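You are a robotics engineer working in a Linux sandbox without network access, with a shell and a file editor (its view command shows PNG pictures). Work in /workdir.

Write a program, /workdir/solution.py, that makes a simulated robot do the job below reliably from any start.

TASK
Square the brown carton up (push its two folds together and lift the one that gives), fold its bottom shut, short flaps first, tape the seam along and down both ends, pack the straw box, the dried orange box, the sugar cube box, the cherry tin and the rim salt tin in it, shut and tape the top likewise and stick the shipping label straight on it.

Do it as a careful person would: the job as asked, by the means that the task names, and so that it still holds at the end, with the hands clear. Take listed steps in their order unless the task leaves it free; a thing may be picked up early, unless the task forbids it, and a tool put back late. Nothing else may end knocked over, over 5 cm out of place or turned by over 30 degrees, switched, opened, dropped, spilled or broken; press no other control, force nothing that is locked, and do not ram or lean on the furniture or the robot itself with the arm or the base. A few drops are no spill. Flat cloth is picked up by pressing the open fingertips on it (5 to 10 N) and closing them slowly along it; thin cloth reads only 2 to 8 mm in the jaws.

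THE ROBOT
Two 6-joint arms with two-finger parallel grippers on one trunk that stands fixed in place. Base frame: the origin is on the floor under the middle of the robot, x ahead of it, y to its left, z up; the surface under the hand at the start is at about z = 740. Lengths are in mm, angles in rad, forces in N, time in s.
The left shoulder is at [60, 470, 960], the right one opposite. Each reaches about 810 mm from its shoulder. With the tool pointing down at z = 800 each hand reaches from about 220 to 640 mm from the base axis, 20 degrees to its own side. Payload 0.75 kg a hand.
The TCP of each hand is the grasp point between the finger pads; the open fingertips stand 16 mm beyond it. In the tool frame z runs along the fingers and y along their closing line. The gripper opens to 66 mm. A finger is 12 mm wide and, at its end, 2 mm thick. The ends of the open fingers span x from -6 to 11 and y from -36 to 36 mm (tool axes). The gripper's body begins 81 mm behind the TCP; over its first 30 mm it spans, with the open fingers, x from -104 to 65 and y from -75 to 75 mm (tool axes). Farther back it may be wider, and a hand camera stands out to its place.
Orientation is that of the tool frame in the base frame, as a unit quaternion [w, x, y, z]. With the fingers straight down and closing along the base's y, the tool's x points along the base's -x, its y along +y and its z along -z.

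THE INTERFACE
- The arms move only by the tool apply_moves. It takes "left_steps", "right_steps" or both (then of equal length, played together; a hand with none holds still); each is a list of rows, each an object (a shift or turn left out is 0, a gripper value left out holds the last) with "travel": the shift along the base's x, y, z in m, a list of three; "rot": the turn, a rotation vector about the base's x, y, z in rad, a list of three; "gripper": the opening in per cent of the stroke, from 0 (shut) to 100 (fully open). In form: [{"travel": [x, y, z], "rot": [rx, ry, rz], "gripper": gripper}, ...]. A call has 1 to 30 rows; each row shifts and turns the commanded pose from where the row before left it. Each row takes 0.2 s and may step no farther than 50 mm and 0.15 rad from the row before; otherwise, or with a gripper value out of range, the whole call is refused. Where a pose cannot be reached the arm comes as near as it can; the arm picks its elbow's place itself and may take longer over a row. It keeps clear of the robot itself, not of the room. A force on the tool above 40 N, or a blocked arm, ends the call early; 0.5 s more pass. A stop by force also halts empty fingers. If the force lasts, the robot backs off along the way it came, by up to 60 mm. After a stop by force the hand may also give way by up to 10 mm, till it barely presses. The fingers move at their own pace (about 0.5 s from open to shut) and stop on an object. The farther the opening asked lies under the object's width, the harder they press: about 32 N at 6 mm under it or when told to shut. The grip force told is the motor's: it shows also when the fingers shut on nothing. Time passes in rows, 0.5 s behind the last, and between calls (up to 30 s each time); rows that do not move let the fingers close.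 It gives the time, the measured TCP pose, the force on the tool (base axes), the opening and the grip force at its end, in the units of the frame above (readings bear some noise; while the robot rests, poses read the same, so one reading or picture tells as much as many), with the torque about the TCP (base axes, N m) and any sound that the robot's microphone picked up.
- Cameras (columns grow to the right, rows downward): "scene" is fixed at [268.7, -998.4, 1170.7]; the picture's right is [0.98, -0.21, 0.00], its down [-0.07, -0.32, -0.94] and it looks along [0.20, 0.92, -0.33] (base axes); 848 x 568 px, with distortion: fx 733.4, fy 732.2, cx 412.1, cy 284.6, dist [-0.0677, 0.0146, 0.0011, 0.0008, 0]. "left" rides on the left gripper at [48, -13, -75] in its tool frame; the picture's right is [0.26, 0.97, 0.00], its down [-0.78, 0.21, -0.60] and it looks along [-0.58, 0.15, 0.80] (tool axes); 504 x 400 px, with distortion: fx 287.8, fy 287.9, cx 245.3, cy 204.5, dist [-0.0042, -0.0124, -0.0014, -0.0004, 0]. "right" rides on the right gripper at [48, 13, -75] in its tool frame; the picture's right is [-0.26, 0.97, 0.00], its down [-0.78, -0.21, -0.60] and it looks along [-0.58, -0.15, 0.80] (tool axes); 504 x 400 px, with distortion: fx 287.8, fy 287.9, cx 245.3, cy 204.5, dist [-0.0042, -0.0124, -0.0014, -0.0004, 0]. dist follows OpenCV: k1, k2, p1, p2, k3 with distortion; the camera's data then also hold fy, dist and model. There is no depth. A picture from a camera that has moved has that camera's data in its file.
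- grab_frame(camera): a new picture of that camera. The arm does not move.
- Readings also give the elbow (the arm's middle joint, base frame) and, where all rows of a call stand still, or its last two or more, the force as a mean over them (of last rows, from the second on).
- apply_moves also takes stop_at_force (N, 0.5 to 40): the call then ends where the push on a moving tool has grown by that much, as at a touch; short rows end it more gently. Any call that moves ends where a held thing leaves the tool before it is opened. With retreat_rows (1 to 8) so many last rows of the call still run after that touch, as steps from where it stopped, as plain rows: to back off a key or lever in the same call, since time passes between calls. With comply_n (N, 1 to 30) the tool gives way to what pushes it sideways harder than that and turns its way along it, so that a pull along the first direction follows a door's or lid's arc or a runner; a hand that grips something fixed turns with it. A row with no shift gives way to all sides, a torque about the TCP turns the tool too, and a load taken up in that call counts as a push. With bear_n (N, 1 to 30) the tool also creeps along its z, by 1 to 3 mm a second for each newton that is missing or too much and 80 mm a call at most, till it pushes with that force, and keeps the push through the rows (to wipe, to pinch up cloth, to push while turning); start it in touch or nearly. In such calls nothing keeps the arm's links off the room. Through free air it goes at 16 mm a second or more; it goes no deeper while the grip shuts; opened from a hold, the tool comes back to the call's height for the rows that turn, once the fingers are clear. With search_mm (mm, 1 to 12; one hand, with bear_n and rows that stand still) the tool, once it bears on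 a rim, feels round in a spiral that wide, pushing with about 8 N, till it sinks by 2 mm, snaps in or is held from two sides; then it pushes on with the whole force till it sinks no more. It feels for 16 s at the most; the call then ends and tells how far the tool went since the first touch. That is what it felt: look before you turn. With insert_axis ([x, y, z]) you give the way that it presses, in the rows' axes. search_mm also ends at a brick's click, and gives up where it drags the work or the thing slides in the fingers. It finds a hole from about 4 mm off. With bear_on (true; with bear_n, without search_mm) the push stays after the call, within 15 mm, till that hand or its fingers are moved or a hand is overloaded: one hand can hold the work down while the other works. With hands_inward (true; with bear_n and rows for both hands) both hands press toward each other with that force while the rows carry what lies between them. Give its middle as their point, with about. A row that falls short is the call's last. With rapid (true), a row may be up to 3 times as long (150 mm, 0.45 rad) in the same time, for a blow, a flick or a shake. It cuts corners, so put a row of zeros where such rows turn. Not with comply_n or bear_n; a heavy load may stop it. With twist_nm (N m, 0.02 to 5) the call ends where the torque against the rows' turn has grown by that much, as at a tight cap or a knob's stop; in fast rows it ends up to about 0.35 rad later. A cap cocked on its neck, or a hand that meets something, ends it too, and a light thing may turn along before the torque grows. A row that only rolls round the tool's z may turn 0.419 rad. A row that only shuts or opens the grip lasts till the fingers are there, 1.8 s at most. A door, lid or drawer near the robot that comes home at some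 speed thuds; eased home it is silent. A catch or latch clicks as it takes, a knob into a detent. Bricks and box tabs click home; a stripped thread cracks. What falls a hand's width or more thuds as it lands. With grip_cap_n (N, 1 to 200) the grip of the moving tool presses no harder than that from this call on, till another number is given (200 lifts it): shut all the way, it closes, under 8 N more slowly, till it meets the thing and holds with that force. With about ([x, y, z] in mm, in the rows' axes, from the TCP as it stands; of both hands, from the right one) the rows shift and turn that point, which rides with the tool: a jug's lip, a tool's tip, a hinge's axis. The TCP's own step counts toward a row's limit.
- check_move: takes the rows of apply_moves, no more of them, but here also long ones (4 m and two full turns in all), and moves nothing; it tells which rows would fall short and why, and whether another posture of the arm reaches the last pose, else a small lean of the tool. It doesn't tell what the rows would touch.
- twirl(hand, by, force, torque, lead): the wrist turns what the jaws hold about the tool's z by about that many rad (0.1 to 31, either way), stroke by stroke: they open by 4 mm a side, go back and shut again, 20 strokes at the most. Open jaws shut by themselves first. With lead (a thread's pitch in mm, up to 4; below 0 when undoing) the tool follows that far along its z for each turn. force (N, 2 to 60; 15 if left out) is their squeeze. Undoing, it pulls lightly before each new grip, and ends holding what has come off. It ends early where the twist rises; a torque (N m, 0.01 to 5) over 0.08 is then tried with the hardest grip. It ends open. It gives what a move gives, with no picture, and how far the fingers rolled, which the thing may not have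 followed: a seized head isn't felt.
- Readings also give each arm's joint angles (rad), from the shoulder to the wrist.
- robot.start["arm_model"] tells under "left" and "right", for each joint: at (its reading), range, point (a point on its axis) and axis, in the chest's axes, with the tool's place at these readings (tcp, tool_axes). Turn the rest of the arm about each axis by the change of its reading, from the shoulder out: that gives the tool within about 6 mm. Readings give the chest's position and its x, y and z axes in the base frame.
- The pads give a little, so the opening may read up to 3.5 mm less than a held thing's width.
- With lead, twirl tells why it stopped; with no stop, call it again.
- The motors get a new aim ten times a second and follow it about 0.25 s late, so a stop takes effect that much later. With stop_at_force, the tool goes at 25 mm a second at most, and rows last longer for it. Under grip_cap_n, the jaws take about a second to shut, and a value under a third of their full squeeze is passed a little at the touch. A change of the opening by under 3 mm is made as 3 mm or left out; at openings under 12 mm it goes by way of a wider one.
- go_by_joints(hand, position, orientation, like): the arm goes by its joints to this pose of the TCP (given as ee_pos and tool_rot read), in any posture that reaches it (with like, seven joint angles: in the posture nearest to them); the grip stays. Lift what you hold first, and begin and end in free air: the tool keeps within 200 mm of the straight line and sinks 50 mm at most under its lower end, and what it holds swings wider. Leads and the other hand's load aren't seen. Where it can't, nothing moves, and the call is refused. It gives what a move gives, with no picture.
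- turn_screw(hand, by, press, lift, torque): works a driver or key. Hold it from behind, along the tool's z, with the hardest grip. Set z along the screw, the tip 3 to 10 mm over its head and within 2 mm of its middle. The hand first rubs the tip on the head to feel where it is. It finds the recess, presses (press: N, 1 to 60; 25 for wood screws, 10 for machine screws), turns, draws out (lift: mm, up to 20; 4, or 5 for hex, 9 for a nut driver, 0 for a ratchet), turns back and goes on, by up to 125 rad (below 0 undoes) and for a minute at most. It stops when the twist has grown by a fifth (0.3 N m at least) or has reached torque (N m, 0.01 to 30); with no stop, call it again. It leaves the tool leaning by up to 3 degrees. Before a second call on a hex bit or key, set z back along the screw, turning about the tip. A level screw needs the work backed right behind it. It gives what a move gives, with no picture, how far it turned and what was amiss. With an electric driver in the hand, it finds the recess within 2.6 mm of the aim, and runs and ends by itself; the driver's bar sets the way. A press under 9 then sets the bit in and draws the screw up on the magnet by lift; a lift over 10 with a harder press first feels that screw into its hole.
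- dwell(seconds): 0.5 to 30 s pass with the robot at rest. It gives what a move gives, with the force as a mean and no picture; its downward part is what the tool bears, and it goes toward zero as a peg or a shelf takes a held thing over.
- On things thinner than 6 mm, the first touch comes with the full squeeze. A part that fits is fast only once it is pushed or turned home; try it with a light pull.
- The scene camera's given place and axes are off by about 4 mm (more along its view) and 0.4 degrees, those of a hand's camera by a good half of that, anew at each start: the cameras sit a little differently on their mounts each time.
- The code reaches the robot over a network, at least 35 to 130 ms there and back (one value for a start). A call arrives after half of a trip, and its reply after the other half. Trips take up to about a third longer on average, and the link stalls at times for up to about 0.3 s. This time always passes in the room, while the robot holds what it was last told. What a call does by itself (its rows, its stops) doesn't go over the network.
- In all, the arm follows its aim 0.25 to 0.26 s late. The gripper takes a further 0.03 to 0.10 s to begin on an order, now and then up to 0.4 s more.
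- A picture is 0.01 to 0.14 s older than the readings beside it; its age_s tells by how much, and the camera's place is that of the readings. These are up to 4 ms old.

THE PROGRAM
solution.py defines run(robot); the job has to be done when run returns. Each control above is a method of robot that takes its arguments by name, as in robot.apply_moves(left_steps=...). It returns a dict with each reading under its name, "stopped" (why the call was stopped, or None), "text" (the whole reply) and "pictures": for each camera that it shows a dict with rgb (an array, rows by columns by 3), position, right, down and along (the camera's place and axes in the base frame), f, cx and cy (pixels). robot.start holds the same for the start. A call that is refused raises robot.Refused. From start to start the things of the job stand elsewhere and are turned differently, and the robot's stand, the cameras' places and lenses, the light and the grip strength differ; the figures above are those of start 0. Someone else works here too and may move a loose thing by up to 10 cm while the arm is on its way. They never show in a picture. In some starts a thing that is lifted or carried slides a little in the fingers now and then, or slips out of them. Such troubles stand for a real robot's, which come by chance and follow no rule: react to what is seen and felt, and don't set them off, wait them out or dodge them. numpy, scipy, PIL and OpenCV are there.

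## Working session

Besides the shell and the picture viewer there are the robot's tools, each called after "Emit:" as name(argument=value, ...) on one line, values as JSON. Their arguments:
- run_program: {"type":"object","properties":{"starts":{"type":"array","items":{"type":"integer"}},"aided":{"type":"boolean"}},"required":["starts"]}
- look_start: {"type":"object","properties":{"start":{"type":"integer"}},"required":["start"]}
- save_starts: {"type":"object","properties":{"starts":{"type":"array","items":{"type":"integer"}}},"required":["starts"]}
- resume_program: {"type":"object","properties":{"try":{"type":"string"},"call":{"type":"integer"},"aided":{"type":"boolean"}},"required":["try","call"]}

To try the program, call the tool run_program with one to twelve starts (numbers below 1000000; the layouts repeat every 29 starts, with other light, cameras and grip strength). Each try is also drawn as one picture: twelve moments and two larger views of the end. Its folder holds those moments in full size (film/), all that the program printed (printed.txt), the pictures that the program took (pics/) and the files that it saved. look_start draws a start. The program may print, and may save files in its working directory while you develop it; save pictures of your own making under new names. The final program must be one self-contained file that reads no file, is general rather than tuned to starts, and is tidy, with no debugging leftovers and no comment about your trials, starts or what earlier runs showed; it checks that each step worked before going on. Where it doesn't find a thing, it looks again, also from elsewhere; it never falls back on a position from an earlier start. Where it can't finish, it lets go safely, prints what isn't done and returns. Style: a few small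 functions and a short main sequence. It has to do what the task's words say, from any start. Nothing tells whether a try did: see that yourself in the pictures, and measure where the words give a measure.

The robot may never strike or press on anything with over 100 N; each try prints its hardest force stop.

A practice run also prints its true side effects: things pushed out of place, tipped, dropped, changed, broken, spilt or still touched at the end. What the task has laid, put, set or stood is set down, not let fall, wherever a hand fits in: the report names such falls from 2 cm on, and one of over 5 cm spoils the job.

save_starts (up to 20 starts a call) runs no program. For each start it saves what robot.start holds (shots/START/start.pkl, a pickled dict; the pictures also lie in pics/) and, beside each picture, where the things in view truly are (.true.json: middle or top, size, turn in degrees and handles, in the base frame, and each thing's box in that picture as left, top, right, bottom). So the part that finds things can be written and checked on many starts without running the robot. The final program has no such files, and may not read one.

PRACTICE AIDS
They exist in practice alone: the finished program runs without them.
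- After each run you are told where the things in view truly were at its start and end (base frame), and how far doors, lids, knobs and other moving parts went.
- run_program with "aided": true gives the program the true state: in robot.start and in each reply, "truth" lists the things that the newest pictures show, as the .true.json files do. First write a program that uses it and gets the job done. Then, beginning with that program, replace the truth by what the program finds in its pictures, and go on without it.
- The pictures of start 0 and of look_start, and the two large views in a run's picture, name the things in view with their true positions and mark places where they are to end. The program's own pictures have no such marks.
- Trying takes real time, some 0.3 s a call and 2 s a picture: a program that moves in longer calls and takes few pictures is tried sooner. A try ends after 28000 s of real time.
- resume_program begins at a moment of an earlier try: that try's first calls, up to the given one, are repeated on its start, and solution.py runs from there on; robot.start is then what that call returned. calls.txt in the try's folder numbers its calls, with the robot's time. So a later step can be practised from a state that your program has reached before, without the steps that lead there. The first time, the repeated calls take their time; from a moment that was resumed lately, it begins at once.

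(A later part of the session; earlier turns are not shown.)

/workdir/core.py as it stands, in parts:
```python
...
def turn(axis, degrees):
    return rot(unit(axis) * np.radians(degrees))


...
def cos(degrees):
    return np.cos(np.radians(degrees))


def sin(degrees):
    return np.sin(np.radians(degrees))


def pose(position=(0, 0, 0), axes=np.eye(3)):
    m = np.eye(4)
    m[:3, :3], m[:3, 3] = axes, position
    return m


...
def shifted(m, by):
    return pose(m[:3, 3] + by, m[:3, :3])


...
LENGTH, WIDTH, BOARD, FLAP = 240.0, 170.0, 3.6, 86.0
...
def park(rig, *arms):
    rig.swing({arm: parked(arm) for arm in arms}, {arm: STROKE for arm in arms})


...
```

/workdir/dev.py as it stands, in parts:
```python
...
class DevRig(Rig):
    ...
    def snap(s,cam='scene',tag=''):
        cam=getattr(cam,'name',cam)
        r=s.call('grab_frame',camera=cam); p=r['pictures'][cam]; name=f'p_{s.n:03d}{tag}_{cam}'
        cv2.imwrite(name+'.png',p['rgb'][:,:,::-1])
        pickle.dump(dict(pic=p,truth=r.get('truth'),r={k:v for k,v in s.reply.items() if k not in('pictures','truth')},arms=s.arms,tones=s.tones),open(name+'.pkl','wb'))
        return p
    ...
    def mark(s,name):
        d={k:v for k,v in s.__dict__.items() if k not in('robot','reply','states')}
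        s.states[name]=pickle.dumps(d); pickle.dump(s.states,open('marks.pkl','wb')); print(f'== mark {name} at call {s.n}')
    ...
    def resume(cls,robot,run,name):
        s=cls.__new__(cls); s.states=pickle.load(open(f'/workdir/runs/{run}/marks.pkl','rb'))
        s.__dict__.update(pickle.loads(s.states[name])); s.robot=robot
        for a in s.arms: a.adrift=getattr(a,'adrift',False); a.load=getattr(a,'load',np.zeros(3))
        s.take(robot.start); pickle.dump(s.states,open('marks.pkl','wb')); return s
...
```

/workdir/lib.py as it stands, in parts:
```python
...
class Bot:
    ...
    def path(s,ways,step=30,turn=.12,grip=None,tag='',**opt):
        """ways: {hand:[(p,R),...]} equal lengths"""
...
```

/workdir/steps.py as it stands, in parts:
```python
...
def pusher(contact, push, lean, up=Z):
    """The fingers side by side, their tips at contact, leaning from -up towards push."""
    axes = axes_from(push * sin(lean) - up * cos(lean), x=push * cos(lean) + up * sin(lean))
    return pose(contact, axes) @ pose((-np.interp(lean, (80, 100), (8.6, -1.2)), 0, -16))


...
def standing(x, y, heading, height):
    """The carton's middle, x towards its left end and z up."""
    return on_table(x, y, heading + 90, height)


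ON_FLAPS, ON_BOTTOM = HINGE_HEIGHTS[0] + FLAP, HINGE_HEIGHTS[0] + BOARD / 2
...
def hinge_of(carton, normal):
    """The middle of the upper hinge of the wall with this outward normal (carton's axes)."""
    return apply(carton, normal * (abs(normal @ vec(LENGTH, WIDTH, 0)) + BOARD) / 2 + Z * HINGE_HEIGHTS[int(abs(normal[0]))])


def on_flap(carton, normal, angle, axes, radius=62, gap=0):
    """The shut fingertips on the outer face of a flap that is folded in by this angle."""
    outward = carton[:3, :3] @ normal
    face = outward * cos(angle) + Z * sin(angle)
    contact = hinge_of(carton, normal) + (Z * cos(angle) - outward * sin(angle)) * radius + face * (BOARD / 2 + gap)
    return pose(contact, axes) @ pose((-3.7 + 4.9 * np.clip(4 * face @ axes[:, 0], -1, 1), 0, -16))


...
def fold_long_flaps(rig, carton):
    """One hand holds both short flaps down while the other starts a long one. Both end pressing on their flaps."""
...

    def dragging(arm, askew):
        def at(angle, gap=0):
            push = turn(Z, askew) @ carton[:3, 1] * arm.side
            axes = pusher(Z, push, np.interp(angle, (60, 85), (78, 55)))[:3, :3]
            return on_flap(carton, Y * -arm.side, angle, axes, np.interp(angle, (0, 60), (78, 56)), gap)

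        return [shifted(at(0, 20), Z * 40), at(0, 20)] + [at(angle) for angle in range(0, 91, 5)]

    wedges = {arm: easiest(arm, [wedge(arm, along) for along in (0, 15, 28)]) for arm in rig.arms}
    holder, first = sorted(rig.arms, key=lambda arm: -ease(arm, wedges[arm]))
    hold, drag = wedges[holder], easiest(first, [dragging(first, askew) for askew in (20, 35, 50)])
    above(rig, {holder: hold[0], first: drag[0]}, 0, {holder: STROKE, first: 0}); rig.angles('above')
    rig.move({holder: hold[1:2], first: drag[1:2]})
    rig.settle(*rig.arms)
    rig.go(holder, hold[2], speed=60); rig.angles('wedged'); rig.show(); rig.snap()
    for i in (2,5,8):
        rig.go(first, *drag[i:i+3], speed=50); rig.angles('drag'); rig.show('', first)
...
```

View /workdir/v/m.png

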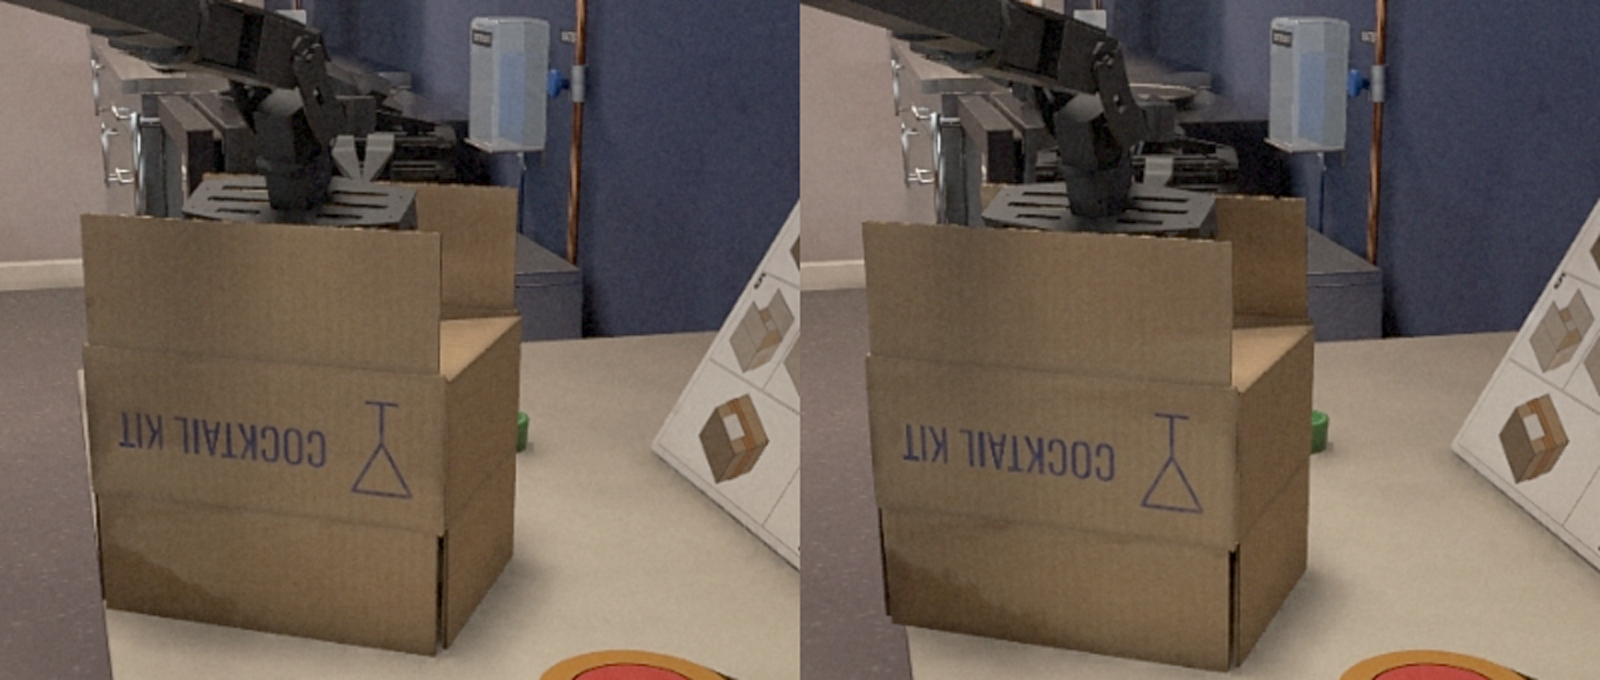

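```bash
cd /workdir && python - <<'EOF'
s=open('steps.py').read()
a=s.index('    def dragging'); b=s.index('    wedges =')
s=s[:a]+'''    def dragging(arm, askew):
        normal, push = Y * -arm.side, turn(Z, askew) @ carton[:3, 1] * arm.side

        def on_edge(angle):
            edge = hinge_of(carton, normal) + (Z * cos(angle) + carton[:3, 1] * arm.side * sin(angle)) * FLAP
            back = np.interp(angle, (30, 70), (32, 18))
            axes = pusher(edge, push, np.interp(angle, (10, 45, 75), (82, 68, 57)))[:3, :3]
            return pose(edge - Z * 2, axes) @ pose((np.interp(back, (0, 22, 66), (1.2, 7, 27)), 0, back - 16))

        way = [on_edge(angle) for angle in range(0, 76, 5)]
        return [shifted(way[0], Z * 50), shifted(way[0], Z * 14), *way,
                *(on_flap(carton, normal, angle, way[-1][:3, :3]) for angle in (82, 90))]

'''+s[b:]
open('steps.py','w').write(s)
EOF
cat > solution.py <<'EOF'
import sys; sys.path.insert(0,'/workdir')
from dev import *
from steps import *
def run(robot):
    g=DevRig.resume(robot,'057_start0','swivelled'); L,R=g.arms
    D=standing(433,-51,59,ON_FLAPS); g.mem['D']=D
    park(g,L,R)
    fold_long_flaps(g,D); g.snap(); g.mark('long')
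EOF
```

```text
(no output)
```

Emit:
resume_program(try="057_start0", call=104, aided=true)

```text
start 0: the program ran to its end; ended at 264 s after 19 calls; force stops 0; side effects: kit carton is still touched; kit carton front bottom is still touched; kit carton back is still touched; kit carton back bottom is still touched; picture: runs/060_start0/film.png
truly, at the start (base frame, mm): brown carton middle [475.0, 35.0, 742.0], turned -90.0 degrees; straw box middle [310.0, 156.0, 753.0], turned -89.0 degrees; brown carton inside top [430.0, 35.0, 828.0], turned -90.0 degrees; dried orange box middle [402.0, 339.0, 757.0], turned -90.0 degrees; sugar cube box middle [507.0, 465.0, 755.0], turned -127.0 degrees; cherry tin middle [587.0, 300.0, 760.0], turned 159.0 degrees; rim salt tin middle [646.0, 207.0, 754.0], turned -94.0 degrees; shipping label middle [565.0, -505.0, 815.0], turned -90.0 degrees; brown carton left bottom flap middle [385.0, 70.0, 749.0], turned to 0.0 degrees (shut 90.0, open 0.0); brown carton left wall middle [475.0, 70.0, 749.0], turned to 2.0 degrees (shut 90.0, open 0.0); brown carton front bottom flap middle [381.0, 35.0, 742.0], turned to 0.0 degrees (shut 90.0, open 0.0); brown carton back bottom flap middle [381.0, -135.0, 752.0], turned to 0.0 degrees (shut 90.0, open 0.0); brown carton right bottom flap middle [385.0, -170.0, 745.0], turned to -0.0 degrees (shut 90.0, open 0.0); brown carton left top flap middle [565.0, 70.0, 749.0], turned to 0.0 degrees (shut 90.0, open 0.0); brown carton back wall middle [475.0, -135.0, 752.0], turned to 178.0 degrees (shut 90.0, open 0.0); brown carton front top flap middle [569.0, 35.0, 742.0], turned to 0.0 degrees (shut 90.0, open 0.0)
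truly, at the end (base frame, mm): brown carton middle [411.0, -58.0, 876.0], turned -32.0 degrees; straw box middle [310.0, 156.0, 753.0], turned -89.0 degrees; dried orange box middle [402.0, 339.0, 757.0], turned -90.0 degrees; sugar cube box middle [507.0, 465.0, 755.0], turned -127.0 degrees; cherry tin middle [587.0, 300.0, 760.0], turned 159.0 degrees; rim salt tin middle [646.0, 207.0, 754.0], turned -94.0 degrees; shipping label middle [565.0, -505.0, 815.0], turned -90.0 degrees; brown carton front bottom flap middle [412.0, -57.0, 970.0], turned to 1.7 degrees (shut 90.0, open 0.0); brown carton back bottom flap middle [481.0, 52.0, 926.0], turned to 90.3 degrees (shut 90.0, open 0.0); brown carton right bottom flap middle [524.0, -27.0, 922.0], turned to 90.0 degrees (shut 90.0, open 0.0); brown carton back wall middle [504.0, 88.0, 875.0], turned to 90.4 degrees (shut 90.0, open 0.0); brown carton right wall middle [560.0, -50.0, 876.0], turned to 89.6 degrees (shut 90.0, open 0.0); brown carton left wall middle [354.0, 80.0, 876.0], turned to 89.6 degrees (shut 90.0, open 0.0); brown carton front top flap middle [409.0, -62.0, 783.0], turned to -4.0 degrees (shut 90.0, open 0.0); brown carton back top flap middle [499.0, 80.0, 782.0], turned to 11.5 degrees (shut 90.0, open 0.0); brown carton right top flap middle [560.0, -51.0, 786.0], turned to 0.0 degrees (shut 90.0, open 0.0)
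truly, parts that move: brown carton left bottom flap turns from 90 (shut) to 0 (open) degrees: 0 at the start, 0 to 101.3 on the way, 90 at the end; brown carton left wall turns from 90 (shut) to 0 (open) degrees: 2 at the start, 2 to 89.7 on the way, 89.6 at the end; brown carton front bottom flap turns from 90 (shut) to 0 (open) degrees: 0 at the start, 0 to 3.4 on the way, 1.7 at the end; brown carton back bottom flap turns from 90 (shut) to 0 (open) degrees: 0 at the start, 0 to 90.3 on the way, 90.3 at the end; brown carton right bottom flap turns from 90 (shut) to 0 (open) degrees: -0 at the start, -0 to 98.8 on the way, 90 at the end; brown carton left top flap turns from 90 (shut) to 0 (open) degrees: 0 at the start, 0 to 0 on the way, 0 at the end; brown carton back wall turns from 90 (shut) to 0 (open) degrees: 178 at the start, 90.3 to 178 on the way, 90.4 at the end; brown carton front top flap turns from 90 (shut) to 0 (open) degrees: 0 at the start, -4.4 to 0.8 on the way, -4 at the end
#106 above front [384.0, -123.0, 876.0] -31.0 90 in [439.0, -48.0, 921.0] -84.0 lB=78 lw=87.7 rB=81 rw=87.7
#111 wedged front [383.0, -122.0, 876.0] -31.0 90 in [439.0, -48.0, 921.0] -84.0 lB=101 lw=87.7 rB=98 rw=87.7
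#111  l p[ 474    7 1032] e[-0.1  0.3 -3.4] er[-0.   0.4  0. ] F[13 -9 -3] w0.0 q[0.5 0.7 1.2 1.5 1.2 1.3]
#111  r p[440 -38 922] e[-0.4 -0.1  0.5] er[ 0.3 -0.   0.1] F[2 2 6] w65.5 q[ 0.8  0.6  1.2  0.1  1.  -0.3]
#113 drag front [383.0, -122.0, 876.0] -31.0 90 in [439.0, -48.0, 921.0] -84.0 kB=8 lB=101 lw=87.7 rB=99 rw=87.7
#113  l p[ 469   -3 1026] e[2.2 3.6 5.9] er[-0.6  0.   0.3] F[0 4 7] w0.0 q[0.6 0.7 1.2 1.6 1.2 1.3]
#114 drag front [387.0, -125.0, 876.0] -31.0 90 in [439.0, -48.0, 921.0] -84.0 kB=11 lB=101 lw=87.8 rB=98 rw=87.8
#114  l p[ 472  -11 1023] e[16.2 14.7 11.5] er[-1.   0.7  1.8] F[-3 17  5] w0.0 q[0.6 0.7 1.1 1.4 1.2 1.4]
#115 drag front [392.0, -130.0, 876.0] -30.0 90 in [439.0, -48.0, 921.0] -84.0 kB=9 lB=100 lw=88.1 rB=98 rw=88.1
#115  l p[ 478  -13 1021] e[31.3 26.1 24.2] er[-2.5  0.7  3.9] F[-2 27 14] w0.0 q[0.6 0.7 1.1 1.3 1.1 1.5]
#117 unwedged front [384.0, -138.0, 876.0] -30.0 90 in [439.0, -48.0, 921.0] -84.0 kB=22 kT=-3 lB=83 lw=89.7 rB=84 rw=89.7
#118 first shut front [402.0, -75.0, 877.0] -32.0 90 in [439.0, -48.0, 921.0] -84.0 kB=78 kT=7 lB=89 lw=89.6 rB=89 rw=89.6
#119 clamped front [403.0, -70.0, 876.0] -32.0 90 in [439.0, -48.0, 921.0] -84.0 kB=90 kT=3 lB=90 lw=89.6 rB=90 rw=89.6
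#119  l p[446 -18 933] e[-1.9 -0.9 -6.7] er[-0.3  0.6 -0.3] F[ 7 -7 15] w0.0 q[0.7 0.8 1.2 1.1 1.1 1.5]
#120 second front [403.0, -69.0, 876.0] -32.0 90 in [439.0, -48.0, 921.0] -84.0 kB=90 kT=3 lB=90 lw=89.7 rB=90 rw=89.7
#122 second shut front [411.0, -58.0, 876.0] -32.0 90 in [439.0, -48.0, 921.0] -84.0 kB=90 kT=12 fB=2 fT=-4 lB=90 lw=89.6 rB=90 rw=89.6
#122  l p[453 -11 930] e[ 4.9  6.1 -9.4] er[0.3 0.  0.2] F[ 2  2 13] w0.0 q[0.6 0.8 1.2 1.1 1.1 1.5]
#122  r p[419 -73 941] e[-2.3 -2.9 -6.8] er[-0.8  0.5  0. ] F[ 1 -2 15] w0.0 q[ 0.8  0.4  1.4  0.1  1.  -0.3]
== mark long at call 123
```

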